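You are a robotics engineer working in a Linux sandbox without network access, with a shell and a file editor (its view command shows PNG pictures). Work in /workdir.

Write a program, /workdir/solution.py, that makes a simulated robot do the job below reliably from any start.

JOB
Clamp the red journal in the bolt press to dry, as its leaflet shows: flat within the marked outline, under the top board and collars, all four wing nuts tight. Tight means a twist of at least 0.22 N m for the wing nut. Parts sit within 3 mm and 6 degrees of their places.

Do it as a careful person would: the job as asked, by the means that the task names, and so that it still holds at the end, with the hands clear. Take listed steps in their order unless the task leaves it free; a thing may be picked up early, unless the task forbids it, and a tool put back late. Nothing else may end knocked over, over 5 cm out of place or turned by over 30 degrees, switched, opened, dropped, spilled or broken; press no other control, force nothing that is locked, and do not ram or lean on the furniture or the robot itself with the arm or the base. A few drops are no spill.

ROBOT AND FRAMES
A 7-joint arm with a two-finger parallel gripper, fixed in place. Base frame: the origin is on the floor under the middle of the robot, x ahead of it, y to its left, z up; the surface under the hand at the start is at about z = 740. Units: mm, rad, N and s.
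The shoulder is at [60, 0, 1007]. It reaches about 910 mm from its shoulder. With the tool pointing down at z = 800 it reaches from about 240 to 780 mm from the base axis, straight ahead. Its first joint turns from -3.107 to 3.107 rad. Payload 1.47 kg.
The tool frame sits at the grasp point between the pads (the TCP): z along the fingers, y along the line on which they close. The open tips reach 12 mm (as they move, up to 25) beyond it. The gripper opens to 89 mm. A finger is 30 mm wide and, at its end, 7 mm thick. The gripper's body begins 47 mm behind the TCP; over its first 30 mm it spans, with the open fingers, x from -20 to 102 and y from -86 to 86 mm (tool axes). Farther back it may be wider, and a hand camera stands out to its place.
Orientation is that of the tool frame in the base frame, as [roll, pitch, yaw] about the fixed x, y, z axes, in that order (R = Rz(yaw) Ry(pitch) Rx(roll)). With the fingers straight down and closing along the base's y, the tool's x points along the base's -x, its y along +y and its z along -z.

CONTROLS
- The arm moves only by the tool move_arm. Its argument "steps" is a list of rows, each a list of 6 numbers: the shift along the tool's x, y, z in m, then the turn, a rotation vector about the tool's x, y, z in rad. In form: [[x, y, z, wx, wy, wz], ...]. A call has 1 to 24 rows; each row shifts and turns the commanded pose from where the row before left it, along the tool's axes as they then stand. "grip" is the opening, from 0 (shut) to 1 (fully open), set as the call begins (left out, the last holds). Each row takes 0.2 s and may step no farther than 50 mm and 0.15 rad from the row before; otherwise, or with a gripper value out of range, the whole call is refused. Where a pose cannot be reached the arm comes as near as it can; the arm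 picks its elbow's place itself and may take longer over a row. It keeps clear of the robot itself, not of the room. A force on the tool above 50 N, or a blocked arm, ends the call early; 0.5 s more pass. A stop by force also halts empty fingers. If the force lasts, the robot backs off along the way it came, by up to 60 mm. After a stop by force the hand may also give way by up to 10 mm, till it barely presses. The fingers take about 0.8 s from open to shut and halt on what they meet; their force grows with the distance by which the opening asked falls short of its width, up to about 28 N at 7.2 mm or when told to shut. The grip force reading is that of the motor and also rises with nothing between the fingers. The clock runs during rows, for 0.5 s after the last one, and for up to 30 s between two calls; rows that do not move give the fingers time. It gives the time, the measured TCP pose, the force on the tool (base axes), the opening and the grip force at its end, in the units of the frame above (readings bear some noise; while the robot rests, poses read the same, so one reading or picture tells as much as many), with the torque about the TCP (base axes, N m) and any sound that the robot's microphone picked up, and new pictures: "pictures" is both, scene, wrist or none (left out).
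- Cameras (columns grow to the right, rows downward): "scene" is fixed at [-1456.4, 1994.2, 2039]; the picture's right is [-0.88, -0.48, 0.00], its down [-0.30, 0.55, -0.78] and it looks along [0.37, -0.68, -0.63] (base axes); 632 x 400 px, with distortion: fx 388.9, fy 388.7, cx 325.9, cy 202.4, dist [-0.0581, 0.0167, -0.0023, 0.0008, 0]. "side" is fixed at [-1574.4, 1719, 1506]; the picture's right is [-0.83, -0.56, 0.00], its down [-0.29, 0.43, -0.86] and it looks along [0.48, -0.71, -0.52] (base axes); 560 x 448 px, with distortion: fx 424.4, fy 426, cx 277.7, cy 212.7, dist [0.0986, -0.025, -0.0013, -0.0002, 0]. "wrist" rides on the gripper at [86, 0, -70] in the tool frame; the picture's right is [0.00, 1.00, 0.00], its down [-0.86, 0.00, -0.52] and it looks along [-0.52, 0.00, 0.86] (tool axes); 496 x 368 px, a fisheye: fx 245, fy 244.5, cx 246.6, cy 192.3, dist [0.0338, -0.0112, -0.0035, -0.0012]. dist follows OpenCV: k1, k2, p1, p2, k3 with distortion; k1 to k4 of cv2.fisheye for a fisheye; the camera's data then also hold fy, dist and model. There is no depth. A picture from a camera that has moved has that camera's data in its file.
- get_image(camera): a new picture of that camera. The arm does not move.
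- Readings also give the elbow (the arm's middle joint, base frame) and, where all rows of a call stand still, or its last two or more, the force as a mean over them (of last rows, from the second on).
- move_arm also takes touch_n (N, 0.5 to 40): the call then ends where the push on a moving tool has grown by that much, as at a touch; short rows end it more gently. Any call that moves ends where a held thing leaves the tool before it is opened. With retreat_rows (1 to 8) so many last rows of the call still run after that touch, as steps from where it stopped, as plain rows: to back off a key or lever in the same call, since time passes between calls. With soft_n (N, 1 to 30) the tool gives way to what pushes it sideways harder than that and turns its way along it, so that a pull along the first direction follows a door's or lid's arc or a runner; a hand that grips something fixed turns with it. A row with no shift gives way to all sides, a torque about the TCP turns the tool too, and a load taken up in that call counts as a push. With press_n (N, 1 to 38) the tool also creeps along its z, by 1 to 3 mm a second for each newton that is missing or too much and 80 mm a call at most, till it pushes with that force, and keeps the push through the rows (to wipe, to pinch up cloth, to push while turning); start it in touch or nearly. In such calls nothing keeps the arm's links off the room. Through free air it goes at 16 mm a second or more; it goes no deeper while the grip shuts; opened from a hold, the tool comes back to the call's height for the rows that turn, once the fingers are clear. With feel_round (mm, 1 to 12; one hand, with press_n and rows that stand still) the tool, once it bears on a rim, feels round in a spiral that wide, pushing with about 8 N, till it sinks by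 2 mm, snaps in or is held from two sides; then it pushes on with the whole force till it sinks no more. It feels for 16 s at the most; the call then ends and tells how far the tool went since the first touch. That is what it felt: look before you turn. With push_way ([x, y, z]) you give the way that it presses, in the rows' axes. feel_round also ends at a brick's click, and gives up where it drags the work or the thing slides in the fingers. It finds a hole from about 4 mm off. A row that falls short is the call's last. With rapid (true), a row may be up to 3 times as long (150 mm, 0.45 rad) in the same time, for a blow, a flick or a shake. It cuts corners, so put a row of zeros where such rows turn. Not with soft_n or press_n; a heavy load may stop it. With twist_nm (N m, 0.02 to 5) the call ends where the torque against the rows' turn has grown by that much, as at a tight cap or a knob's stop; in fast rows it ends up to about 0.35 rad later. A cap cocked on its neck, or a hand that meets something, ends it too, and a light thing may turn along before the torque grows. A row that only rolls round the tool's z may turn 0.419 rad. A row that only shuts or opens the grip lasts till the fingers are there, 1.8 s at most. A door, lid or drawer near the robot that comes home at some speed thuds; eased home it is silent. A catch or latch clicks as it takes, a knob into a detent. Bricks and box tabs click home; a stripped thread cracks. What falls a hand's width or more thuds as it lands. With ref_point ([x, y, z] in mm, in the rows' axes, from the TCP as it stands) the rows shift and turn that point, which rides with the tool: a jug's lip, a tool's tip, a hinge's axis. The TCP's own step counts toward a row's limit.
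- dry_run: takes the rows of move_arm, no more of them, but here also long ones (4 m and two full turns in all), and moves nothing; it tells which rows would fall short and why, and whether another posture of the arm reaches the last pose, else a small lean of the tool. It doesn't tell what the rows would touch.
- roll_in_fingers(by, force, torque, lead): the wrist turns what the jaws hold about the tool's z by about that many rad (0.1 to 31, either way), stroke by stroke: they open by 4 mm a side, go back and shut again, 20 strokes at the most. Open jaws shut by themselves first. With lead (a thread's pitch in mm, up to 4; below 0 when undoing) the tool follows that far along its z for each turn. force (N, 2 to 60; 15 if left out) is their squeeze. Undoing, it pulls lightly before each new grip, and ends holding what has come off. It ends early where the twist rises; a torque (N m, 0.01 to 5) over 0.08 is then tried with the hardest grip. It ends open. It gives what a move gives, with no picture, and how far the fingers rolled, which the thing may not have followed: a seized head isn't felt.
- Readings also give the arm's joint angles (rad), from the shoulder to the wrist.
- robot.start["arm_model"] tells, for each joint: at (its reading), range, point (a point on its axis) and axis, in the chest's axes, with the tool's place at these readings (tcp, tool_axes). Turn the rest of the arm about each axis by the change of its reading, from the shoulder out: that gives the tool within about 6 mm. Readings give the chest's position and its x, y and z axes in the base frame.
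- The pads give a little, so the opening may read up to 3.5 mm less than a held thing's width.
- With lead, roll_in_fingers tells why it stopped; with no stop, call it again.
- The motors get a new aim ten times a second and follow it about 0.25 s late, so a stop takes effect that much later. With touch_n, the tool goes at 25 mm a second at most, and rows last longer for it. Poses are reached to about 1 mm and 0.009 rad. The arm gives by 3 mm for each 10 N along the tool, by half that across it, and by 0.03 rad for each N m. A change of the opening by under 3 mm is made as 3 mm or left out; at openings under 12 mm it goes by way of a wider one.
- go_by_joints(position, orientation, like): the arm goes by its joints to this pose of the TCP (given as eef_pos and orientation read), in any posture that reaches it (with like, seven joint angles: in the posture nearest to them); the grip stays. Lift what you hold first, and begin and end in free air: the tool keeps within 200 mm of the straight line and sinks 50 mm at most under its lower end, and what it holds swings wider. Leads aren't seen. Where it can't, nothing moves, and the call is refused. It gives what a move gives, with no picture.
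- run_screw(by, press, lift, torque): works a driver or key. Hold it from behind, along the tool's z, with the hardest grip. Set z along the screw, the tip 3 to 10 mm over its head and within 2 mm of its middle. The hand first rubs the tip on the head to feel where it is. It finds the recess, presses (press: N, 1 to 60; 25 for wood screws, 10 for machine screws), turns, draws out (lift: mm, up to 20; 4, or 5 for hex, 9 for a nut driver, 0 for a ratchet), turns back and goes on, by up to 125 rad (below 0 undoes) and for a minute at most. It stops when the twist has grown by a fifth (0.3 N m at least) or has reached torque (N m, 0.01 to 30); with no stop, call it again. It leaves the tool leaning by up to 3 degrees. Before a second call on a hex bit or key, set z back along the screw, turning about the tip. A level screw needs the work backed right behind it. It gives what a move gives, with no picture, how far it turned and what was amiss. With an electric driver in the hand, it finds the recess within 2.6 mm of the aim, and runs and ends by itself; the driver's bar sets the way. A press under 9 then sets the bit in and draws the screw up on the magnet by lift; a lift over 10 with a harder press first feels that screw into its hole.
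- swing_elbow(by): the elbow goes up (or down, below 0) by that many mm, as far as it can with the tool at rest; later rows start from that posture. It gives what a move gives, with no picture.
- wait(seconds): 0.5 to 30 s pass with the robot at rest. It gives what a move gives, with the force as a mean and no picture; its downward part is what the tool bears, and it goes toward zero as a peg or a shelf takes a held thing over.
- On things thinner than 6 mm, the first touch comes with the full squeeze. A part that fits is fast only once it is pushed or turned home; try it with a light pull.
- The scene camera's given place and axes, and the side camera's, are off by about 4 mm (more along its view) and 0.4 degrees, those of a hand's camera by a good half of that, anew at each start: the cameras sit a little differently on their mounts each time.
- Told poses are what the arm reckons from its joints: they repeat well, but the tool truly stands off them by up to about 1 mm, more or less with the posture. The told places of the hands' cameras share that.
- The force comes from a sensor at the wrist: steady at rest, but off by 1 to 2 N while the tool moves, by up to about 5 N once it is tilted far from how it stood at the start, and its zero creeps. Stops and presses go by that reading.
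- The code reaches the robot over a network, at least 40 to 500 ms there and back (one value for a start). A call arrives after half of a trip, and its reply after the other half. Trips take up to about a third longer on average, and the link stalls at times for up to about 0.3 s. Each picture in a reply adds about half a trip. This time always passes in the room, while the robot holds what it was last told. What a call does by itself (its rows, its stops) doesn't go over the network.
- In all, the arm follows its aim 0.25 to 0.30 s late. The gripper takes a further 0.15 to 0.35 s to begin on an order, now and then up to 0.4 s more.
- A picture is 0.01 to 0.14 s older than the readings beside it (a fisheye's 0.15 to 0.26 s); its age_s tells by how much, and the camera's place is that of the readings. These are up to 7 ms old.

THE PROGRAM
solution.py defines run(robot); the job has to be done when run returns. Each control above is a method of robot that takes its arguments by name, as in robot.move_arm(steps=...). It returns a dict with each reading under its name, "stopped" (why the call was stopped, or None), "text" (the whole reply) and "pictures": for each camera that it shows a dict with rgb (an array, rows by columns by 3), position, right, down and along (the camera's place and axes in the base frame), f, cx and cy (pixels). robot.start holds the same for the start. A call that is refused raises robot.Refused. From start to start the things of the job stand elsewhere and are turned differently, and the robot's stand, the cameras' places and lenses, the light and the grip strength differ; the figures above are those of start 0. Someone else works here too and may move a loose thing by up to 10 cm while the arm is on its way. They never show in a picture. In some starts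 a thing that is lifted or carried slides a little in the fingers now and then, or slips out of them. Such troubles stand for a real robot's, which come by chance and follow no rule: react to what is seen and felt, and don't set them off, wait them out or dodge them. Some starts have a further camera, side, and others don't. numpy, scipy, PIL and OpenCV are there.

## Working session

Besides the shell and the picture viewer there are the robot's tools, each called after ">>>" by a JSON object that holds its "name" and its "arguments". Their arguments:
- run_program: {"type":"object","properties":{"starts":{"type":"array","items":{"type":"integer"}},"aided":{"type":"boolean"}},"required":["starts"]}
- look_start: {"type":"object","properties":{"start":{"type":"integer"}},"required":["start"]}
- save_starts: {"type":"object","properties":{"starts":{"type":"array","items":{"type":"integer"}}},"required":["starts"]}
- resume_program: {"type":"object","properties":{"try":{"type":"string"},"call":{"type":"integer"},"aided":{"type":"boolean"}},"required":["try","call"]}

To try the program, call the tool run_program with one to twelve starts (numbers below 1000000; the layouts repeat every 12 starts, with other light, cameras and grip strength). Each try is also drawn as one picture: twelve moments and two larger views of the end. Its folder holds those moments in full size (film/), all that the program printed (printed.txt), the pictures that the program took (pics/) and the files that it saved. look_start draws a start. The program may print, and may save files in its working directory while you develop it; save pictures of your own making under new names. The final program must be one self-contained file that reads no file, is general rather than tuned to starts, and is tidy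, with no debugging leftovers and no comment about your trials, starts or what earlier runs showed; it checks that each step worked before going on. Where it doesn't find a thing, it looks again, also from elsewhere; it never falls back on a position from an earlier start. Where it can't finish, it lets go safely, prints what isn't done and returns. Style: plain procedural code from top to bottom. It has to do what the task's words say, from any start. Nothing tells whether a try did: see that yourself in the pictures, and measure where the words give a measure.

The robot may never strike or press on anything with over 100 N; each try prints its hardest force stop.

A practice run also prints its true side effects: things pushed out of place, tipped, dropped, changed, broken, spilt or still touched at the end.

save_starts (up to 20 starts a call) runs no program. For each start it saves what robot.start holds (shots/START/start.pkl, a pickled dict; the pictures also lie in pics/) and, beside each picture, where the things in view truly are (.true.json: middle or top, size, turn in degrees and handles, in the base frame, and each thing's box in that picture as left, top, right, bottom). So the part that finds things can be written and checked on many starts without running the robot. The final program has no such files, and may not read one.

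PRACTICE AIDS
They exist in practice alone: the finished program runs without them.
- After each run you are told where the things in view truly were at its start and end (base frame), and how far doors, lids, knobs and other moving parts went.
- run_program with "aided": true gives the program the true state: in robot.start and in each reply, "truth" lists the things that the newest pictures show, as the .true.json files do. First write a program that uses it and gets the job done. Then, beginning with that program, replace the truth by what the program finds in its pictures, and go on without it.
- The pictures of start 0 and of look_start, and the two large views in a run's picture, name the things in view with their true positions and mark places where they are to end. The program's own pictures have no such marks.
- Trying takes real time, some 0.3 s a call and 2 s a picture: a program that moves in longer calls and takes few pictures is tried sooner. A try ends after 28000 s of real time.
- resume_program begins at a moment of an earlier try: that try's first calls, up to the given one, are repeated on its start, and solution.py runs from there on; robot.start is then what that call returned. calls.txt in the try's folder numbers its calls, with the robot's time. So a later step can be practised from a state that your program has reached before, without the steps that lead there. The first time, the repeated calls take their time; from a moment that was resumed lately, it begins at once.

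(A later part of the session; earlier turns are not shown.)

```bash
cd /workdir && cat src/a_head.py src/b_arm.py src/c_see.py
```

```text
"""Clamp the red journal in the bolt press: journal, top board, four collars, four wing nuts.

All lengths are in mm. A pose is a 4 x 4 matrix in the base frame. The origin of a thing lies in
the middle of its underside, that of the press on top of its base.
"""
from functools import lru_cache
from itertools import product
from types import SimpleNamespace

import cv2
import numpy as np
from scipy.optimize import least_squares, minimize
from scipy.spatial.transform import Rotation

TABLE = 740
BASE_HEIGHT = 34
BOLTS = np.array([[94, 48, 0], [-94, -48, 0], [94, -48, 0], [-94, 48, 0]], float)
BOLT_LENGTH = 65
PITCH = 1.25
JOURNAL = (148, 106, 24)
JOURNAL_IN_REST = 8
REST = (120, 70, 32)
BOARD = (224, 136, 16)
HANDLE = (90, 20, 28)
BOARD_TOP = JOURNAL[2] + BOARD[2]
COLLAR_RADIUS, COLLAR_HEIGHT = 12, 12
COLLAR_TOP = BOARD_TOP + COLLAR_HEIGHT
HUB_RADIUS, HUB_HEIGHT = 8.4, 12.5
WING = [(8, 3), (13, 4.5), (20.5, 16.5), (19, 21), (15.5, 22.3), (11, 20), (7.5, 12.5)]
WING_THICKNESS = 5
NUT_SINKS = 6
PINCH_HEIGHT = 15
TWIST = 0.3
HOVER = 55
# A finger from its tip back, in blocks: half width, thickness, and where the block begins and ends.
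FINGER = [(15, 8, 0, 4), (15, 11, 4, 11), (15, 15, 11, 42), (17, 28, 42, 53), (20, 41, 53, 100)]

CELL = 2
MAP_X, MAP_Y = np.arange(160, 1060, CELL), np.arange(-700, 700, CELL)
CLUTTER_HEIGHT, SWING_HEIGHT = 75, 170
LEAFLET_HEIGHT, LEAFLET_SLOPE = 270, 1.5
UP = np.array([0, 0, 1.0])
STILL = [0.0] * 6

S = SimpleNamespace()


class Setback(Exception):
    """Something didn't go as planned; the step is begun again after a fresh look round."""


class NoGrasp(Setback):
    """A part lies too hemmed in for the fingers to get round it."""


# ---------------------------------------------------------------- geometry

def pose(place=(0, 0, 0), turn=(0, 0, 0)):
    T = np.eye(4)
    T[:3, :3] = cv2.Rodrigues(np.array(turn, float))[0]
    T[:3, 3] = place
    return T


def level(x, y, z, yaw=0.0):
    return pose((x, y, z), (0, 0, yaw))


def tool_pose(place, yaw, tilt=0.0):
    """Fingers down, the camera's side toward yaw; a tilt swings the fingers toward that side."""
    return level(*place, yaw) @ pose(turn=(np.pi, 0, 0)) @ pose(turn=(0, tilt, 0))


def shifted(T, by):
    return pose(by) @ T


def raised(T, by):
    return shifted(T, by * UP)


def apply(T, points):
    return np.asarray(points, float) @ T[:3, :3].T + T[:3, 3]


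def inverse(T):
    return np.linalg.inv(T)


def heading(T, axis=0):
    return np.arctan2(T[1, axis], T[0, axis])


def wrap(angle, period=2 * np.pi):
    return (angle + period / 2) % period - period / 2


def apart(A, B):
    return np.linalg.norm(A[:2, 3] - B[:2, 3])


def azimuth(place):
    return np.arctan2(place[1], place[0] - S.arm.points[0, 0])


def toward(yaw):
    return np.array([np.cos(yaw), np.sin(yaw), 0])


def turn_between(A, B):
    return cv2.Rodrigues(A[:3, :3].T @ B[:3, :3])[0].ravel()


def blend(A, B, share):
    return shifted(A @ pose(turn=share * turn_between(A, B)), share * (B - A)[:3, 3])


def lattice(xs, ys, zs):
    return np.array(list(product(xs, ys, zs)), float)


def circle(radius, z, count=12, x=0.0, y=0.0):
    a = np.arange(count) * 2 * np.pi / count
    return np.c_[x + radius * np.cos(a), y + radius * np.sin(a), np.full(count, z)]


def cylinder(radius, low, high, x=0.0, y=0.0):
    return np.r_[circle(radius, low, 24, x, y), circle(radius, high, 24, x, y)]


def box(size, low=0.0):
    return lattice((-size[0] / 2, size[0] / 2), (-size[1] / 2, size[1] / 2), (low, low + size[2]))


def skin(*spans):
    """Points all over the faces of a box, 7 mm apart at most."""
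    points = lattice(*[np.linspace(a, b, int(abs(b - a) // 7) + 2) for a, b in spans])
    return points[((points == points.min(0)) | (points == points.max(0))).any(1)]


# ---------------------------------------------------------------- shapes

COLLAR = [cylinder(COLLAR_RADIUS, 0, COLLAR_HEIGHT)]
NUT = [cylinder(HUB_RADIUS, 0, HUB_HEIGHT)] + [
    np.array([(side * x, y * WING_THICKNESS / 2, z) for x, z in WING for y in (1, -1)]) for side in (1, -1)]
SHAPES = dict(collar=COLLAR, nut=NUT, board=[box(BOARD), box(HANDLE, BOARD[2])],
              journal=[box((JOURNAL[0], JOURNAL[2], JOURNAL[1]))])
MIDDLES = dict(collar=6, nut=10)
# How a part can rest: the tip of its axis from upright, and its roll about that axis.
RESTING = dict(collar=[(1.57, 0)], nut=[(0, 0), (1.57, 0), (1.57, 0.3), (1.57, -0.3), (2.12, 0), (3.14, 0)])


def tip_length(opening):
    """How far the fingertips reach beyond the TCP; they swing on 55 mm links."""
    return np.sqrt(55 ** 2 - (opening / 2 - 9) ** 2) - 29.3


def finger_blocks(opening):
    tip, half = tip_length(opening), opening / 2
    return [skin((-wide, wide), (side * half, side * (half + thick)), (tip - back, tip - front))
            for side in (1, -1)
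            for wide, thick, front, back in FINGER]


@lru_cache
def hand_points(opening):
    body, camera = skin((-38, 38), (-54, 54), (-150, -74)), skin((38, 102), (-30, 30), (-115, -58))
    return np.vstack(finger_blocks(opening) + [body, camera])


# ---------------------------------------------------------------- the arm's joints

def learn_arm(start):
    model = start['arm_model']
    chest, tool = pose(start['chest position']), pose(model['tcp'])
    chest[:3, :3], tool[:3, :3] = np.transpose(start['chest axes']), np.transpose(model['tool_axes'])
    axes = np.array(model['axis']) @ chest[:3, :3].T
    axes /= np.linalg.norm(axes, axis=1)[:, None]
    low, high = np.transpose(model['range'])
    S.arm = SimpleNamespace(at=np.array(model['at']), low=low + 0.12, high=high - 0.12, axes=axes,
                            points=apply(chest, model['point']), tool=chest @ tool)
    S.arm.home = solve(tool_pose((450, 0, TABLE + 330), 0), [0, -0.3, 0, 2.1, 0, 1.3, 0])


def forward(joints):
    """The tool's pose, and a point on each joint's axis and that axis."""
    T, points, axes = np.eye(4), np.empty((7, 3)), np.empty((7, 3))
    for i, turn in enumerate(joints - S.arm.at):
        points[i], axes[i] = apply(T, S.arm.points[i]), T[:3, :3] @ S.arm.axes[i]
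        T[:3, :3] = T[:3, :3] @ cv2.Rodrigues(S.arm.axes[i] * turn)[0]
        T[:3, 3] = points[i] - T[:3, :3] @ S.arm.points[i]
    return T @ S.arm.tool, points, axes


def solve(target, joints):
    """Joint angles for a pose, found from the given ones, with the elbow kept up; or None."""
    joints = np.array(joints, float)
    for step in range(50):
        T, points, axes = forward(joints)
        miss = np.r_[(target - T)[:3, 3] / 300, T[:3, :3] @ turn_between(T, target)]
        J = np.vstack([np.cross(axes, T[:3, 3] - points).T / 300, axes.T])
        back = J.T @ np.linalg.inv(J @ J.T + 1e-3 * np.eye(6))
        elbow_up = -0.3 * joints * np.eye(7)[2] * (step < 30)
        change = back @ (miss - J @ elbow_up) + elbow_up
        joints += change / max(1, np.abs(change).max() / 0.4)
        joints[:6] = np.clip(joints, S.arm.low, S.arm.high)[:6]
        if np.abs(np.r_[miss, change]).max() < 2e-3:
            break
    return joints if np.abs(miss).max() < 3e-3 else None


def follow(target, joints):
    """Joint angles for a pose near by in the same posture; or None."""
    found = solve(target, joints)
    return found if found is not None and np.abs(found - joints).max() < 1.1 else None


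def postures(target):
    """The ways of reaching a pose, as (awkwardness, joint angles), the easiest first."""
    shoulder, elbow, wrist = S.arm.points[1::2]
    near, far = apply(inverse(S.arm.tool), wrist), apply(inverse(target), shoulder)
    stretch = np.hypot(far[2] - near[2], np.hypot(*far[:2]) - np.hypot(*near[:2]))
    if stretch > np.linalg.norm(elbow - shoulder) + np.linalg.norm(wrist - elbow):
        return []
    found = []
    for forearm, bend in ((0, 1.1), (1.5, 1.1), (-1.5, 1.1), (0, -0.6), (2.7, 1), (-2.7, 1)):
        q = solve(target, [azimuth(target[:3, 3]), 0.2, 0, 1.9, forearm, bend, 0])
        if q is None:
            continue
        q[6] = wrap(q[6])
        if S.arm.low[6] < q[6] < S.arm.high[6]:
            strain = (2 * abs(q[2]) + 3 * max(0, q[3] - 2.7, 1.0 - q[3]) + 0.3 * abs(q[4]) + 0.5 * (q[5] < 0.2)
                      + max(0, abs(q[6]) - 2.2))
            found.append((strain + 0.12 * np.abs(q - S.joints).sum(), q))
    return sorted(found, key=lambda posture: posture[0])


def link_points(joints):
    """Points round the underside of the forearm and the wrist."""
    points = forward(joints)[1]
    spine = np.r_[np.linspace(points[3], points[5], 7), np.linspace(points[5], points[6], 4)]
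    return (spine[:, None] + np.r_[circle(56, -10, 12), circle(36, -44, 8), [[0, 0, -56]]]).reshape(-1, 3)


# ---------------------------------------------------------------- pictures

def blur(image, sigma):
    return cv2.GaussianBlur(image, (0, 0), sigma)


def ramp(image, zero, one):
    return np.clip((image - zero) / (one - zero), 0, 1)


def disc(radius):
    return cv2.getStructuringElement(cv2.MORPH_ELLIPSE, (2 * radius + 1, 2 * radius + 1))


def tones(smooth):
    """Each pixel's shade, warmth and yellowness against those of the wood."""
    r, g, b = cv2.split(np.log(smooth + 8))
    tone, glare = np.dstack([(r + g) / 2, r - g, g - b]), smooth[..., 0] > 250
    wood = ((tone > (4, 0, 0.2)) & (tone < (6, 0.6, 0.8))).all(2) & ((r - g > 0.12) | glare)
    usual = np.median(tone[wood], 0) if wood.any() else np.array([5.2, 0.22, 0.36])
    sound = wood & ~glare & (tone[..., 0] > usual[0] - 0.3)
    if sound.any():
        usual[1:] = np.median(tone[sound], 0)[1:]
    return cv2.split(np.float32(tone - usual))


def colour_maps(rgb):
    """How much each pixel looks like each material, judged against the wood around it."""
    smooth = blur(rgb.astype(np.float32), 0.6)
    shade, warm, yellow = tones(smooth)
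    pale = np.maximum(-warm, 0)
    # Glare cuts off the red of bright wood, and then its green; what is missing is put back.
    red_cut, green_cut, _ = cv2.split(ramp(smooth, 244, 252))
    yellow += green_cut * ramp(yellow, -0.22, -0.15) * np.maximum(-yellow, 0)
    warm += red_cut * np.maximum(np.minimum(yellow, 0) / 2 - warm, 0)
    timber = ramp(np.abs(warm + yellow), 0.3, 0.2) * ramp(np.abs(warm - yellow), 0.16, 0.1) * ramp(shade, -0.9, -0.6)
    light = shade - blur(shade * timber, 18) / (blur(timber, 18) + 0.02)
    mat = ramp(warm, -0.27, -0.35) * ramp(light, 0.2, 0.1)
    grey = ramp(warm + yellow, -0.1, -0.34) * ramp(warm, 0.0, -0.06) * (1 - mat)
    gold = ramp(yellow, 0.08, 0.5)
    brass = cv2.morphologyEx(np.maximum(gold, ramp(light + pale, 0.25, 0.6)), cv2.MORPH_CLOSE, disc(1))
    groove = cv2.morphologyEx(light, cv2.MORPH_BLACKHAT, disc(4))
    black = grey * ramp(light, -0.2, -0.45)
    return dict(light=light, grey=grey, black=black, sooty=np.maximum(black, ramp(light, -0.6, -0.9) * (1 - gold)),
                white=grey * ramp(light, -0.35, -0.15), gold=gold, brass=brass, metal=np.maximum(grey, brass),
                bench=np.maximum(timber, mat), dark=ramp(light, -0.25, -0.9), red=ramp(warm - yellow, 0.1, 0.35),
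                line=ramp(groove, 0.04, 0.4) * blur(timber, 2))


def project(view, points):
    camera = view.camera @ S.camera_fix
    c = (np.asarray(points, float) - camera[:3, 3]) @ camera[:3, :3]
    radius = np.hypot(c[..., 0], c[..., 1]) + 1e-9
    angle = np.minimum(np.arctan2(radius, c[..., 2]), 1.5)
    bent = angle * np.polyval([*view.dist[::-1], 1], angle ** 2)
    return c[..., :2] * (bent / radius)[..., None] * view.focal + view.middle


def silhouette(view, solids, corner=(0, 0), size=None, zoom=1):
    """The picture of some convex solids, each given by its corners."""
    mask = np.zeros(view.seen.shape if size is None else size[::-1] * zoom, np.uint8)
    for solid in solids:
        hull = cv2.convexHull(np.float32((project(view, solid) - corner + 0.5) * zoom - 0.5))
        cv2.fillConvexPoly(mask, np.int32(np.round(hull * 16)), 1, shift=4)
    return mask


def make_view(picture, tool, opening):
    camera = np.eye(4)
    camera[:3] = np.transpose([picture[key] for key in ('right', 'down', 'along', 'position')])
    view = SimpleNamespace(camera=camera, dist=picture['dist'][:4], middle=np.array([picture['cx'], picture['cy']]),
                           focal=np.array([picture['f'], picture['fy']]), seen=np.ones(picture['rgb'].shape[:2]))
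    rows, columns = np.indices(view.seen.shape)
    inside = np.hypot(columns - view.middle[0], rows - view.middle[1]) < 1.05 * view.focal[0]
    above_body = rows < view.middle[1] + 0.57 * view.focal[1]
    fingers = cv2.dilate(silhouette(view, [apply(tool, block) for block in finger_blocks(opening)]), disc(2))
    view.seen = np.float32(inside & above_body & (fingers == 0))
    view.maps = colour_maps(picture['rgb'])
    return view


def sample(image, pixels):
    return cv2.remap(image, np.float32(pixels), None, cv2.INTER_LINEAR)


def plan_pixels(view, xs, ys, z):
    """Where the points of a level grid lie in a picture."""
    return project(view, np.stack(np.meshgrid(xs, ys, [z], indexing='ij'), -1)[:, :, 0])


# ---------------------------------------------------------------- fitting shapes to pictures

def climb(score, count):
    """The parameters near zero with the highest score, and that score."""
    best = np.zeros(count)
    for scale in (1, 0.4):
        simplex = best + scale * np.vstack([np.zeros(count), np.eye(count)])
        found = minimize(lambda x: -score(x), best, method='Nelder-Mead',
                         options=dict(initial_simplex=simplex, xatol=0.03, fatol=np.inf))
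        best = found.x
    return best, -found.fun


def frame_points(half_x, half_y, z):
    return np.r_[lattice(np.linspace(5 - half_x, half_x - 5, 15), (-half_y, half_y), [z]),
                 lattice((-half_x, half_x), np.linspace(5 - half_y, half_y - 5, 11), [z])]


def round_bolts(radius, z, count):
    return np.vstack([circle(radius, z, count, x, y) for x, y, _ in BOLTS])


# Marks are (colour map, points at one height, weight): where a thing shows that colour and where not.
OUTLINE_MARKS = [('line', frame_points(76, 55, 0), 1),
                 ('line', np.r_[frame_points(73, 52, 0), frame_points(79, 58, 0)], -1)]
BOLT_MARKS = [('grey', round_bolts(2, z, 4), 0.5) for z in (46, 60)] + [('grey', round_bolts(11, 56, 8), -1)]
HANDLE_MARKS = [('dark', frame_points(41, 6, 40), 1), ('red', frame_points(41, 6, 40), 1),
                ('dark', frame_points(56, 26, 30), -1), ('bench', frame_points(56, 26, 30), 1),
                ('bench', frame_points(80, 55, 16), 1)]
BOARD_MARKS = HANDLE_MARKS + [('line', round_bolts(2, 16, 4), 1), ('line', round_bolts(9, 16, 8), -1)]
CLOSED_MARKS = [(colour, points + JOURNAL[2] * UP, weight) for colour, points, weight in HANDLE_MARKS] + [
    ('metal', round_bolts(2, z, 4), 1) for z in (48, 61)]
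HOLE_MARKS = [('dark', round_bolts(3.9, 16, 12), 1), ('dark', round_bolts(6.3, 16, 12), -1)]
STANDING_MARKS = [('red', lattice(np.linspace(-68, 68, 12), [0], [z]), 0.5) for z in (55, 80)] + [
    ('red', lattice(np.linspace(-68, 68, 12), (-11, 11), [104]), 1),
    ('red', lattice(np.linspace(-68, 68, 6), (-30, 30), [112]), -0.5),
    ('red', lattice((-86, 86), (-11, 0, 11), [90]), -1)]
EDGE_MARKS = [('red', lattice(np.linspace(-72.5, 72.5, 24), (-10.5, 10.5), [106]), 1),
              ('red', lattice(np.linspace(-72, 72, 24), (-14, -6.5, 6.5, 14), [106]), -1),
              ('red', lattice((-72.5, 72.5), (-10.5, 10.5), [106]), 0.3),
              ('red', lattice((-75.5, 75.5), (-10.5, 10.5), [106]), -0.3)]
COVER_MARKS = [('red', frame_points(73, 52, 24), 1), ('red', frame_points(75, 54, 24), -1),
               ('red', frame_points(55, 35, 24), 1)]
COLLAR_MARKS = [('black', circle(8.5, COLLAR_TOP, 16), 1)]
BORE_MARKS = [('light', circle(8.5, COLLAR_HEIGHT, 16), 1), ('light', circle(2, COLLAR_HEIGHT, 8), -1)]
HUB_MARKS = [('brass', circle(6.3, HUB_HEIGHT, 16), 1)]


def marks_score(views, marks, T):
    total = 0
    for view, (colour, points, weight) in product(views, marks):
        pixels = project(view, apply(T, points))[None]
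        total += weight * np.mean(sample(view.maps[colour], pixels) * sample(view.seen, pixels))
    return total / len(views)


def scan(views, marks, guess, reach, swing=np.pi / 2, taken=()):
    """Tries every level pose within reach and swing of the guess, but not near those taken; gives the best and its score."""
    cell = 2.0 if reach > 30 else 1.0
    n, rim = int(reach / cell), int(135 / cell)
    offsets = np.arange(-n - rim, n + rim + 1) * cell
    layers = []
    for colour, points, weight in marks:
        shown = cover = 0
        for view in views:
            pixels = plan_pixels(view, guess[0, 3] + offsets, guess[1, 3] + offsets, guess[2, 3] + points[0, 2])
            shown = shown + sample(view.maps[colour] * view.seen, pixels)
            cover = cover + sample(view.seen, pixels)
        layers.append(shown / np.maximum(cover, 1) * np.float32(weight / len(points)))
    best, barred = (None, -np.inf), np.zeros((2 * n + 1, 2 * n + 1), np.float32)
    for T in taken:
        cv2.circle(barred, np.int32((T - guess)[1::-1, 3] / cell + n).tolist(), int(100 / cell), -9, -1)
    for yaw in heading(guess) + np.arange(-swing, swing + 1e-6, cell / 70):
        total = barred.copy()
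        for layer, (_, points, _) in zip(layers, marks):
            for i, j, _ in np.int32(np.round(apply(level(0, 0, 0, yaw), points) / cell)) + rim:
                total += layer[i:i + 2 * n + 1, j:j + 2 * n + 1]
        i, j = np.unravel_index(total.argmax(), total.shape)
        if total[i, j] > best[1]:
            best = (level(*(guess[:3, 3] + [(i - n) * cell, (j - n) * cell, 0]), yaw), total[i, j])
    return best


def refine(views, marks, guess, steps=(1, 1, 0, 0, 0, 0.01)):
    """Fits a pose finely; steps has a size for each of its shifts and turns that is free to change."""
    free = np.diag(steps)[np.flatnonzero(steps)]

    def moved(x):
        return guess @ pose(*np.split(x @ free, 2))

    x, score = climb(lambda x: marks_score(views, marks, moved(x)), len(free))
    return moved(x), score


def locate(view, marks, guess, reach=25, swing=0.25):
    return refine([view], marks, scan([view], marks, guess, reach, swing)[0])


def fit_solids(view, colour, solids, guess, turn_step):
    """Slides solids about until their silhouette covers the colour best; gives the pose and the overlap."""
    pixels = project(view, apply(guess, np.vstack(solids)))
    corner = np.floor(pixels.min(0)) - 14
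    size = np.int32(np.ceil(pixels.max(0)) + 14 - corner)
    zoom = 3
    grid = np.float32(np.dstack(np.indices(size[::-1] * zoom)[::-1]) + 0.5) / zoom - 0.5 + corner
    seen = sample(view.seen, grid)
    shown = sample(view.maps[colour], grid) * seen
    gain = shown - seen / 2

    def moved(x):
        return level(*guess[:3, 3] + [2 * x[0], 2 * x[1], 0], turn_step * x[2:].sum()) @ shifted(guess, -guess[:3, 3])

    def drawn(x):
        return silhouette(view, [apply(moved(x), solid) for solid in solids], corner, size, zoom)

    def score(x):
        mask = drawn(x)
        return cv2.mean(gain, mask)[0] * cv2.countNonZero(mask)

    x, _ = climb(score, 3 if turn_step else 2)
    mask = drawn(x)
    around = cv2.dilate(mask, disc(3 * zoom))
    overlap = (shown * mask).sum() / max(np.maximum(shown * around, mask * seen).sum(), mask.sum() / 2, 1)
    return moved(x), overlap


def calibrate(views, press):
    """Finds how the camera sits on its mount from views of the outline from all sides."""
    corners = box((152, 110, 0))
    pixels = []
    for view in views:
        rough, _ = scan([view], OUTLINE_MARKS, press, 14, 0.06)
        pixels.append(project(view, apply(refine([view], OUTLINE_MARKS, rough, (1, 1, 2, 0, 0, 0.01))[0], corners)))

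    def misses(x):
        S.camera_fix = pose(x[:3], x[3:6] / 200)
        outline = apply(press @ level(x[6], x[7], 0, x[8] / 100), corners)
        return np.r_[np.ravel([project(view, outline) - seen for view, seen in zip(views, pixels)]), x[:6] / 10]

    x = least_squares(misses, np.zeros(9), loss='soft_l1', f_scale=0.4).x
    return press @ level(x[6], x[7], 0, x[8] / 100), np.median(np.abs(misses(x)))
```

```bash
cd /workdir && cat src/d_map.py src/e_move.py src/f_find.py
```

```text
# ---------------------------------------------------------------- loose parts and obstacles

def large_patches(mask, least):
    _, labels, stats, _ = cv2.connectedComponentsWithStats(np.uint8(mask), connectivity=4)
    return np.float32((stats[labels, cv2.CC_STAT_AREA] >= least) & (labels > 0))


def map_clutter(views):
    """Heights of whatever else stands on the table: all that no view shows as bare table."""
    bare = paper = False
    for view in views:
        pixels = plan_pixels(view, MAP_X, MAP_Y, S.table)
        bench = cv2.morphologyEx(view.maps['bench'] * view.seen, cv2.MORPH_CLOSE, disc(1))
        bare = bare | (sample(large_patches(bench > 0.5, 9000), pixels) > 0.5)
        paper = paper | (sample(large_patches(view.maps['white'] * view.seen > 0.5, 1200), pixels) > 0.5)
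    taken = cv2.morphologyEx(np.uint8(~bare), cv2.MORPH_OPEN, disc(9))
    # Leaflets stand at the back of the table, and lean back from their front edges.
    paper &= MAP_X[:, None] > 600
    leaflets = cv2.dilate(cv2.morphologyEx(np.uint8(paper), cv2.MORPH_CLOSE, disc(30)), disc(5)) & taken
    depth = cv2.dilate(np.float32(np.cumsum(leaflets, 0) * CELL), np.ones((1, 41)))
    slope = np.minimum(8 + LEAFLET_SLOPE * depth, LEAFLET_HEIGHT)
    return np.float32(taken * np.maximum(slope, CLUTTER_HEIGHT * (1 - leaflets)))


def past_press(view, floor):
    """The view without the pixels in which the press may hide a part that lies on a floor of that height."""
    solids = [np.maximum(solid, (floor + 10) * UP + (-1e4, -1e4, 0))
              for solid in press_solids() if solid[:, 2].max() > floor + 10]
    return SimpleNamespace(**dict(vars(view), seen=view.seen * (1 - silhouette(view, solids))))


def spot_parts(views):
    """Patches on the table, the top board or its handle that may be parts, as (kind, place, its best views)."""
    floors = np.full((len(MAP_X), len(MAP_Y)), S.table, np.float32)
    for solid in (apply(S.press, solid + JOURNAL[2] * UP) for solid in SHAPES['board'] if S.board_on):
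        paint(floors, solid, solid[:, 2].max())
    places = np.dstack([*np.meshgrid(MAP_X, MAP_Y, indexing='ij'), floors])
    pixels, weights = [np.float32(project(view, places + 8 * UP)) for view in views], []
    for view, at in zip(views, pixels):
        rays = view.camera[:3, 3] - places
        seen = sum((floors == floor) * sample(past_press(view, floor).seen, at) for floor in np.unique(floors))
        weights.append(seen * (400 * rays[..., 2] / (rays ** 2).sum(2)) ** 2)
    cover = np.maximum(sum(weights), 0.1)
    plan = {colour: sum(sample(view.maps[colour], at) * weight for view, at, weight in zip(views, pixels, weights)) / cover
            for colour in ('bench', 'black', 'brass', 'gold')}
    bench = np.float32(np.where(cover > 0.1, plan['bench'], floors > S.table))
    elsewhere = cv2.erode(S.clutter, disc(2))
    paint(elsewhere, apply(S.rest, box(REST)), 1)
    spots = []
    for kind, colour, core, radius in (('collar', 'black', 'black', 24), ('nut', 'brass', 'gold', 33)):
        strength = blur(plan[colour], 2.5) * (blur(plan[core], 2.5) > 0.1)
        for i, j in np.argwhere((strength > 0.3) & (strength == cv2.dilate(strength, disc(7))) & (elsewhere == 0)):
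            around = sample(bench, circle(radius / CELL, 0, 24, j, i)[None, :, :2]).mean()
            if around > 0.5 and np.hypot(*places[i, j, :2]) > 250:
                best = [k for k in np.argsort([-weight[i, j] for weight in weights])[:3] if weights[k][i, j] > 0]
                spots.append((strength[i, j], kind, places[i, j], [views[k] for k in best]))
    return [spot[1:] for spot in sorted(spots, key=lambda spot: -spot[0])]


def resting_poses(kind, place):
    """The ways in which a part can rest with its middle over a place, each turned all round."""
    ways = []
    for tip, roll in RESTING[kind]:
        T = pose(turn=(tip, 0, 0)) @ level(0, 0, -MIDDLES[kind], roll)
        T = raised(T, -apply(T, np.vstack(SHAPES[kind]))[:, 2].min())
        ways.append([level(*place, yaw) @ T for yaw in np.arange(0, 2 * np.pi if tip else np.pi, np.pi / 8)])
    return ways


def is_upright(T):
    return T[2, 2] > 0.9


def fit_part(view, kind, place):
    """The pose of a part near a place, and by how much its match with the picture is better than it has to be."""
    view = past_press(view, place[2])
    colour, least, reach = ('brass', 0.5, 30) if kind == 'nut' else ('sooty', 0.68, 24)
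    if kind == 'collar':
        T, overlap = fit_solids(view, 'grey', [circle(COLLAR_RADIUS, COLLAR_HEIGHT, 24)], level(*place), 0)
        if marks_score([view], BORE_MARKS, T) > 0.4:
            return T, overlap - 0.55

    def rough(T):
        mask = silhouette(view, [apply(T, solid) for solid in SHAPES[kind]]) * np.uint8(view.seen)
        return (cv2.mean(view.maps[colour], mask)[0] - 0.5) * cv2.countNonZero(mask)

    tried = [T for poses in resting_poses(kind, place) for T in sorted(poses, key=rough)[-2:]]
    T, overlap = max((fit_solids(view, colour, SHAPES[kind], T, 0.15) for T in tried), key=lambda fit: fit[1])
    beside = marks_score([view], [(colour, circle(reach, 0, 24), 1)], pose(apply(T, (0, 0, MIDDLES[kind]))))
    return T, overlap - beside / 2 - least
# ---------------------------------------------------------------- keeping clear

def press_solids():
    solids = [box((*BOARD[:2], BASE_HEIGHT), -BASE_HEIGHT)] + [cylinder(4, 0, BOLT_LENGTH, x, y) for x, y, _ in BOLTS]
    if S.journal_in:
        solids.append(box(JOURNAL))
    if S.board_on:
        solids += [box(BOARD, JOURNAL[2]), box(HANDLE, BOARD_TOP)]
    solids += [cylinder(COLLAR_RADIUS, 0, COLLAR_TOP, *BOLTS[i, :2]) for i in S.collars]
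    solids += [cylinder(21, 0, BOLT_LENGTH + 16, *BOLTS[i, :2]) for i in S.nuts]
    return [apply(S.press, solid) for solid in solids]


def paint(heights, solid, value):
    cells = np.int32(np.round((solid[:, [1, 0]] - (MAP_Y[0], MAP_X[0])) / CELL))
    cv2.fillConvexPoly(heights, cv2.convexHull(cells), value)


def map_obstacles(without=None, margin=6):
    """The height of everything on the table but the thing that is being handled, with a margin round the clutter."""
    solids = press_solids() + [apply(S.rest, box(REST))]
    for thing in S.loose:
        if thing is not without:
            solids += [apply(thing.pose, solid) for solid in SHAPES[thing.kind]]
    heights = np.full((len(MAP_X), len(MAP_Y)), S.table, np.float32)
    for solid in sorted(solids, key=lambda solid: solid[:, 2].max()):
        paint(heights, solid, solid[:, 2].max())
    clutter = (cv2.dilate if margin > 0 else cv2.erode)(S.clutter, disc(abs(margin) // CELL))
    S.heights = np.maximum(cv2.dilate(heights, np.ones((3, 3))), S.table + clutter)


def map_at(grid, points):
    i = np.clip(np.int32((points[:, 0] - MAP_X[0]) / CELL + 0.5), 0, len(MAP_X) - 1)
    j = np.clip(np.int32((points[:, 1] - MAP_Y[0]) / CELL + 0.5), 0, len(MAP_Y) - 1)
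    return grid[i, j]


def clearance(points):
    return (points[:, 2] - map_at(S.heights, points)).min()


def room_on(floor):
    """How far each cell of a level surface lies from its edges and from what stands on it."""
    return cv2.distanceTransform(np.uint8(np.abs(S.heights - floor) < 1), cv2.DIST_L2, 3) * CELL


def choose(options, openings, rise=50):
    """The cheapest of the (cost, tool pose, ...) options that is clear and has a clear way to it from above."""
    found = []
    for cost, tool, *details in sorted(options, key=lambda option: option[0]):
        if any(clearance(apply(tool, hand_points(width))) < 0.5 for width in openings):
            continue
        for strain, joints in postures(tool):
            if found and cost + strain >= found[-1][0]:
                break
            above = follow(raised(tool, rise), joints)
            if above is not None and clearance(link_points(joints)) > 5 and plan_route(raised(tool, rise), above):
                found.append((cost + strain, (tool, above, *details)))
        if found and cost > found[-1][0] - 0.3:
            break
    if not found:
        raise Setback('no clear way to reach it')
    return found[-1][1]


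# ---------------------------------------------------------------- moving

def note(reply):
    S.reply = reply
    S.tool = pose(reply['eef_pos'], Rotation.from_euler('xyz', reply['orientation']).as_rotvec())
    S.joints, S.opening = np.array(reply['joint angles']), reply['gripper_width']
    if S.held and S.opening < S.held.width - 2.5:
        raise Setback(f'the {S.held.kind} slipped in the fingers')
    return reply['stopped']


def send(rows, **options):
    """Runs the rows; tells why they were stopped, if so."""
    for first in range(0, len(rows), 24):
        stopped = note(S.robot.move_arm(steps=rows[first:first + 24], **options))
        if stopped:
            return stopped
    return None


def rows_to(target, step):
    shift, turn = (target - S.tool)[:3, 3], turn_between(S.tool, target)
    count = int(max(np.linalg.norm(shift) / step, np.linalg.norm(turn) / 0.13)) + 1
    return [np.r_[blend(S.tool, target, i / count)[:3, :3].T @ shift / count / 1000, turn / count].tolist()
            for i in range(count)]


def move_to(target, step=35):
    if send(rows_to(target, step)):
        raise Setback('the hand met something')


def settle_at(target):
    """Moves to a pose and takes up what the arm falls short of it."""
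    for _ in range(2):
        send(rows_to(target, 25) + [STILL])
        if np.abs(target - S.tool)[:3, 3].max() < 0.45 and np.linalg.norm(turn_between(S.tool, target)) < 0.008:
            break


def feel_to(target, step=4, force=4):
    """Moves gently to a pose; tells whether a touch ended the move before it."""
    for _ in range(4):
        before = S.tool
        if not send(rows_to(target, step), touch_n=force):
            return False
        if np.linalg.norm((S.tool - before)[:3, 3]) < 1.2:
            break
    return True


def open_to(opening):
    S.held = None
    send([STILL], grip=opening / 89)


def shut(least=0):
    """Shuts the fingers, to the least opening at most; gives the width at which they come to rest."""
    send([STILL], grip=max(least, 0) / 89)
    for _ in range(3):
        if S.reply['gripper_force'] > 15:
            break
        send([STILL])
    return S.opening


def moving_points():
    points = hand_points(round(S.opening))
    return np.r_[points, S.held.points] if S.held else points


def line_clearance(A, B):
    return min(clearance(apply(blend(A, B, share), moving_points())) for share in np.linspace(0.2, 0.8, 7))


def swing_clearance(first, last):
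    return min(min(clearance(apply(forward(q)[0], moving_points())) - 15, clearance(link_points(q)) + 5)
               for q in np.linspace(first, last, 16))


def rise_to_swing(tool):
    return max(0, S.table + SWING_HEIGHT - apply(tool, moving_points())[:, 2].min())


def lifts(tool, joints):
    """Clear poses over this one from which the arm may swing, the best first; as (pose, joint angles)."""
    rise = rise_to_swing(tool)
    for share, pull in ((1, 0), (1, 50), (1, 100), (1, 170), (0.6, 100), (0.6, 0), (0.3, 50), (0, 0)):
        over = shifted(tool, share * rise * UP - pull * toward(azimuth(tool[:3, 3])))
        if pull and (np.hypot(*over[:2, 3]) < 350 or line_clearance(tool, over) < 3):
            continue
        q = follow(over, joints) if share else joints
        if q is not None:
            yield over, q


def plan_route(target, joints):
    """The pose to lift to and the postures to swing through till over a target; or None if no way is clear."""
    if np.abs(joints - S.joints).max() < 0.45 and line_clearance(S.tool, target) > 15:
        return S.tool, []
    for via in ([], [S.arm.home]):
        for (start, first), (_, last) in product(lifts(S.tool, S.joints), lifts(target, joints)):
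            stops = [first, *via, last]
            if min(map(swing_clearance, stops, stops[1:])) > 0:
                return start, stops[1:]
    return None


def go_by_joints(joints):
    """Tells whether the robot found a way to that posture."""
    target = forward(joints)[0]
    orientation = Rotation.from_matrix(target[:3, :3]).as_euler('xyz').tolist()
    try:
        reply = S.robot.go_by_joints(position=target[:3, 3].tolist(), orientation=orientation, like=joints.tolist())
    except S.robot.Refused:
        return False
    if note(reply):
        raise Setback('the arm met something')
    return True


def swing_to(joints, splits=3):
    """Goes to a posture, in stages if it is refused or so low that it mustn't sag; tells whether there was a way."""
    safe = max(map(rise_to_swing, (S.tool, forward(joints)[0]))) < 10 or np.abs(joints - S.joints).max() < 0.8
    if safe and go_by_joints(joints):
        return True
    return splits > 0 and swing_to((S.joints + joints) / 2, splits - 1) and swing_to(joints, splits - 1)


def travel(target, joints):
    """Goes to a pose in free air: straight if it is close by, else up, over by the joints, and down."""
    route = plan_route(target, joints)
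    if not route:
        raise Setback('no clear way there')
    start, stops = route
    if np.abs(start - S.tool).max() > 3:
        move_to(start)
    if not all(swing_to(stop) for stop in stops):
        raise Setback('the arm finds no way there')
    if np.abs(target - S.tool).max() > 1 or not stops:
        move_to(target)


# ---------------------------------------------------------------- looking

def look():
    send([STILL], pictures='wrist')
    return make_view(S.reply['pictures']['wrist'], S.tool, S.opening)


def camera_at(place, yaw, tilt):
    return tool_pose(place, yaw, tilt) @ pose(-S.lens)


def look_from(poses):
    travel(*choose([(0.2 * rank, tool) for rank, tool in enumerate(poses)], [round(S.opening)], 0))
    return look()


def look_down_on(place, distance=220, yaws=None):
    """A picture of a place from as nearly straight above, and as nearly that far, as the arm can get."""
    yaws = azimuth(place) + np.array([0, 0.8, -0.8]) if yaws is None else yaws
    return look_from([camera_at(place + far * (np.cos(lean) * UP - np.sin(lean) * toward(yaw)), yaw, lean + 0.25)
                      for lean in (0, -0.2, 0.2, 0.45, 0.7) for far in (distance, distance + 70) for yaw in yaws])


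# ---------------------------------------------------------------- finding things

def survey():
    """Pictures of the whole table; every round takes them from other places."""
    shift_x, shift_y = ((0, 0), (20, 110), (10, -110))[S.surveys % 3]
    S.surveys += 1
    open_to(0)
    stations = [(420, 0, 0.3), (420, 280, 0.3), (660, 280, 0.5), (660, 0, 0.5), (640, -300, 0.5), (420, -300, 0.3)]
    return [look_from([camera_at((x + shift_x - back, y + shift_y, S.table + 390), np.arctan2(y, 900), tilt)
                       for back in (0, 60, 120)]) for x, y, tilt in stations]


def find(views, marks, height, least, name, taken=()):
    place, score = scan(views, marks, level(560, -40, height), 460, taken=taken)
    if score < least:
        raise Setback(f"the {name} isn't to be seen")
    return place


def find_press(views):
    height = S.table + BASE_HEIGHT
    if S.board_on:
        place = find(views, CLOSED_MARKS, height, 2.5, 'press')
    else:
        place = find(views, BOLT_MARKS + OUTLINE_MARKS, height, 0.35, 'press')
    end_for_end = abs(wrap(heading(place) - heading(S.press))) > np.pi / 2
    S.press = place @ level(0, 0, 0, np.pi * end_for_end)


def fittings(bolts):
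    """What shows of some bolts and of the collars and nuts on them, in the press's frame."""
    solids = []
    for bolt in bolts:
        x, y, _ = BOLTS[bolt]
        shank = cylinder(4, BOARD_TOP + 1 if S.board_on else 21, BOLT_LENGTH - 2.5, x, y)
        solids.append(np.r_[shank, circle(3, BOLT_LENGTH, 24, x, y)])
        if bolt in S.collars:
            solids.append(circle(COLLAR_RADIUS, COLLAR_TOP, 24, x, y))
        if bolt in S.nuts:
            solids += [apply(level(x, y, S.nuts[bolt].height, S.nuts[bolt].yaw), solid) for solid in NUT]
    return solids


def new_nut(height):
    """The record of a nut on a bolt: its height, its wings' yaw and its felt offset, in the press's frame."""
    return SimpleNamespace(height=height, yaw=0.0, offset=np.zeros(3), started=False, tight=False)


def inspect_bolt(view, bolt):
    """Notes whether a bolt bears a collar and a nut, and how that nut's wings stand."""
    foot = S.press @ pose(BOLTS[bolt])
    nut = S.nuts.pop(bolt, new_nut(BOLT_LENGTH - NUT_SINKS))

    def match(yaw, colour='brass'):
        solids = [apply(foot @ level(0, 0, nut.height, yaw), solid) for solid in NUT]
        return cv2.mean(view.maps[colour], silhouette(view, solids))[0]

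    nut.yaw = max(np.arange(0, np.pi, 0.05), key=match)
    hub = marks_score([view], HUB_MARKS, raised(foot, nut.height))
    if match(nut.yaw, 'gold') > (0.08 if nut.started else 0.2) and (nut.started or hub > 0.45):
        S.nuts[bolt] = nut
    elif marks_score([view], COLLAR_MARKS, foot) > 0.35:
        S.collars.add(bolt)
    else:
        S.collars.discard(bolt)


def bolts_offset(view, bolts):
    """Makes sure that some bolts stand where they stood; gives how far off they look."""
    press, overlap = fit_solids(view, 'metal' if S.nuts.keys() & bolts else 'grey', fittings(bolts), S.press, 0)
    if overlap < 0.42 or apart(press, S.press) > 7:
        raise Setback("the press isn't where it was")
    return (press - S.press)[:3, 3]


def fit_press(view):
    S.press, _ = scan([view], CLOSED_MARKS if S.board_on else BOLT_MARKS, S.press, 20, 0.2)
    if S.board_on:
        S.press, _ = fit_solids(view, 'metal', fittings(range(4)), S.press, 0.02)
        for bolt in range(4):
            inspect_bolt(view, bolt)
    S.press, overlap = fit_solids(view, 'metal' if S.nuts else 'grey', fittings(range(4)), S.press, 0.02)
    if overlap < 0.4:
        raise Setback("the press isn't where it was")


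def measure_press():
    """Looks at the press from above, places it by its bolts and notes what they bear; gives the picture."""
    yaws = heading(S.press) + np.array([0.5, -0.5]) * np.pi + (0, 0.3, -0.3)[S.surveys % 3]
    view = look_down_on(S.press[:3, 3] + 30 * UP, 210, yaws)
    fit_press(view)
    for nut in S.nuts.values():
        nut.offset = np.zeros(3)
    map_obstacles()
    return view


def new_thing(kind, T, floor, doubt=0):
    """The record of a loose thing: its pose, the height of what bears it, and how doubtful it looks."""
    return SimpleNamespace(kind=kind, pose=T, floor=floor, doubt=doubt)


def middle_of(part):
    return apply(part.pose, (0, 0, MIDDLES[part.kind]))


def find_parts(views):
    """All loose collars and nuts."""
    parts = []
    for kind, place, best_views in spot_parts(views):
        if all(np.linalg.norm(middle_of(other)[:2] - place[:2]) > 12 for other in parts):
            T, match = max((fit_part(view, kind, place) for view in best_views), key=lambda fit: fit[1])
            part = new_thing(kind, T, place[2], max(0, 0.12 - match))
            if match > 0 and all(np.linalg.norm(middle_of(part) - middle_of(other)) > 14 for other in parts):
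                parts.append(part)
    return parts


def take_stock():
    """Finds everything anew."""
    views = survey()
    S.clutter = map_clutter(views)
    find_press(views)
    S.loose = []
    if not S.journal_in:
        S.rest = find(views, STANDING_MARKS, S.table + JOURNAL_IN_REST, 0.6, 'standing journal')
        S.loose.append(new_thing('journal', S.rest, S.table))
    if not S.board_on:
        board = find(views, BOARD_MARKS, S.table, 2.3, 'top board', (S.rest, S.press))
        S.loose.append(new_thing('board', board, S.table))
    paint(S.clutter, apply(S.rest, box((190, 110, 0))), 0)
    paint(S.clutter, apply(S.press, box((260, 170, 0))), 0)
    map_obstacles()
    if S.calibrated:
        views.append(measure_press())
    parts = find_parts(views)
    if S.board_on and sum(not part.doubt for part in parts) + len(S.collars) + len(S.nuts) < 8:
        sides = apply(S.press, [(170, 0, 0), (0, 125, 0), (-170, 0, 0), (0, -125, 0)])
        parts = find_parts(views + [look_down_on(side) for side in sides])
    S.loose += parts
    map_obstacles()


def loose(kind):
    things = [thing for thing in S.loose if thing.kind == kind]
    if not things:
        raise Setback(f'no {kind} is to be seen')
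    return things


def measure_bench():
    """Feels the height of the press's base, and calibrates the camera on the outline."""
    middle = S.press[:3, 3]
    views = [look_from([camera_at(middle + (100 - 50 * tilt) * toward(yaw) + 220 * UP, yaw, tilt)
                        for tilt in (0, 0.2, 0.4)]) for yaw in azimuth(middle) + np.array([2.35, 0.8, -0.8, -2.35])]
    press, miss = calibrate(views, S.press)
    if miss > 0.5:
        S.camera_fix = np.eye(4)
        raise Setback("the outline isn't seen clearly")
    tool, joints = choose([(abs(turn), tool_pose(middle + (tip_length(0) + 12) * UP, azimuth(middle) + turn))
                           for turn in np.arange(-2, 2.1, 0.5)], [0])
    travel(raised(tool, 50), joints)
    move_to(tool)
    if not feel_to(raised(tool, -25), step=1.5, force=3):
        raise Setback("the press isn't under the fingers")
    press[2, 3] = S.tool[2, 3] - tip_length(0)
    move_to(raised(tool, 50))
    S.table = press[2, 3] - BASE_HEIGHT
    S.press = calibrate(views, press)[0]
    # Lit from one side, the bare bolts look shifted a little toward the light.
    bolts = [fit_solids(view, 'grey', fittings(range(4)), S.press, 0.02)[0] for view in views]
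    S.glint = np.clip(np.median(bolts - S.press, 0)[:3, 3], -1, 1)
    S.calibrated = True
```

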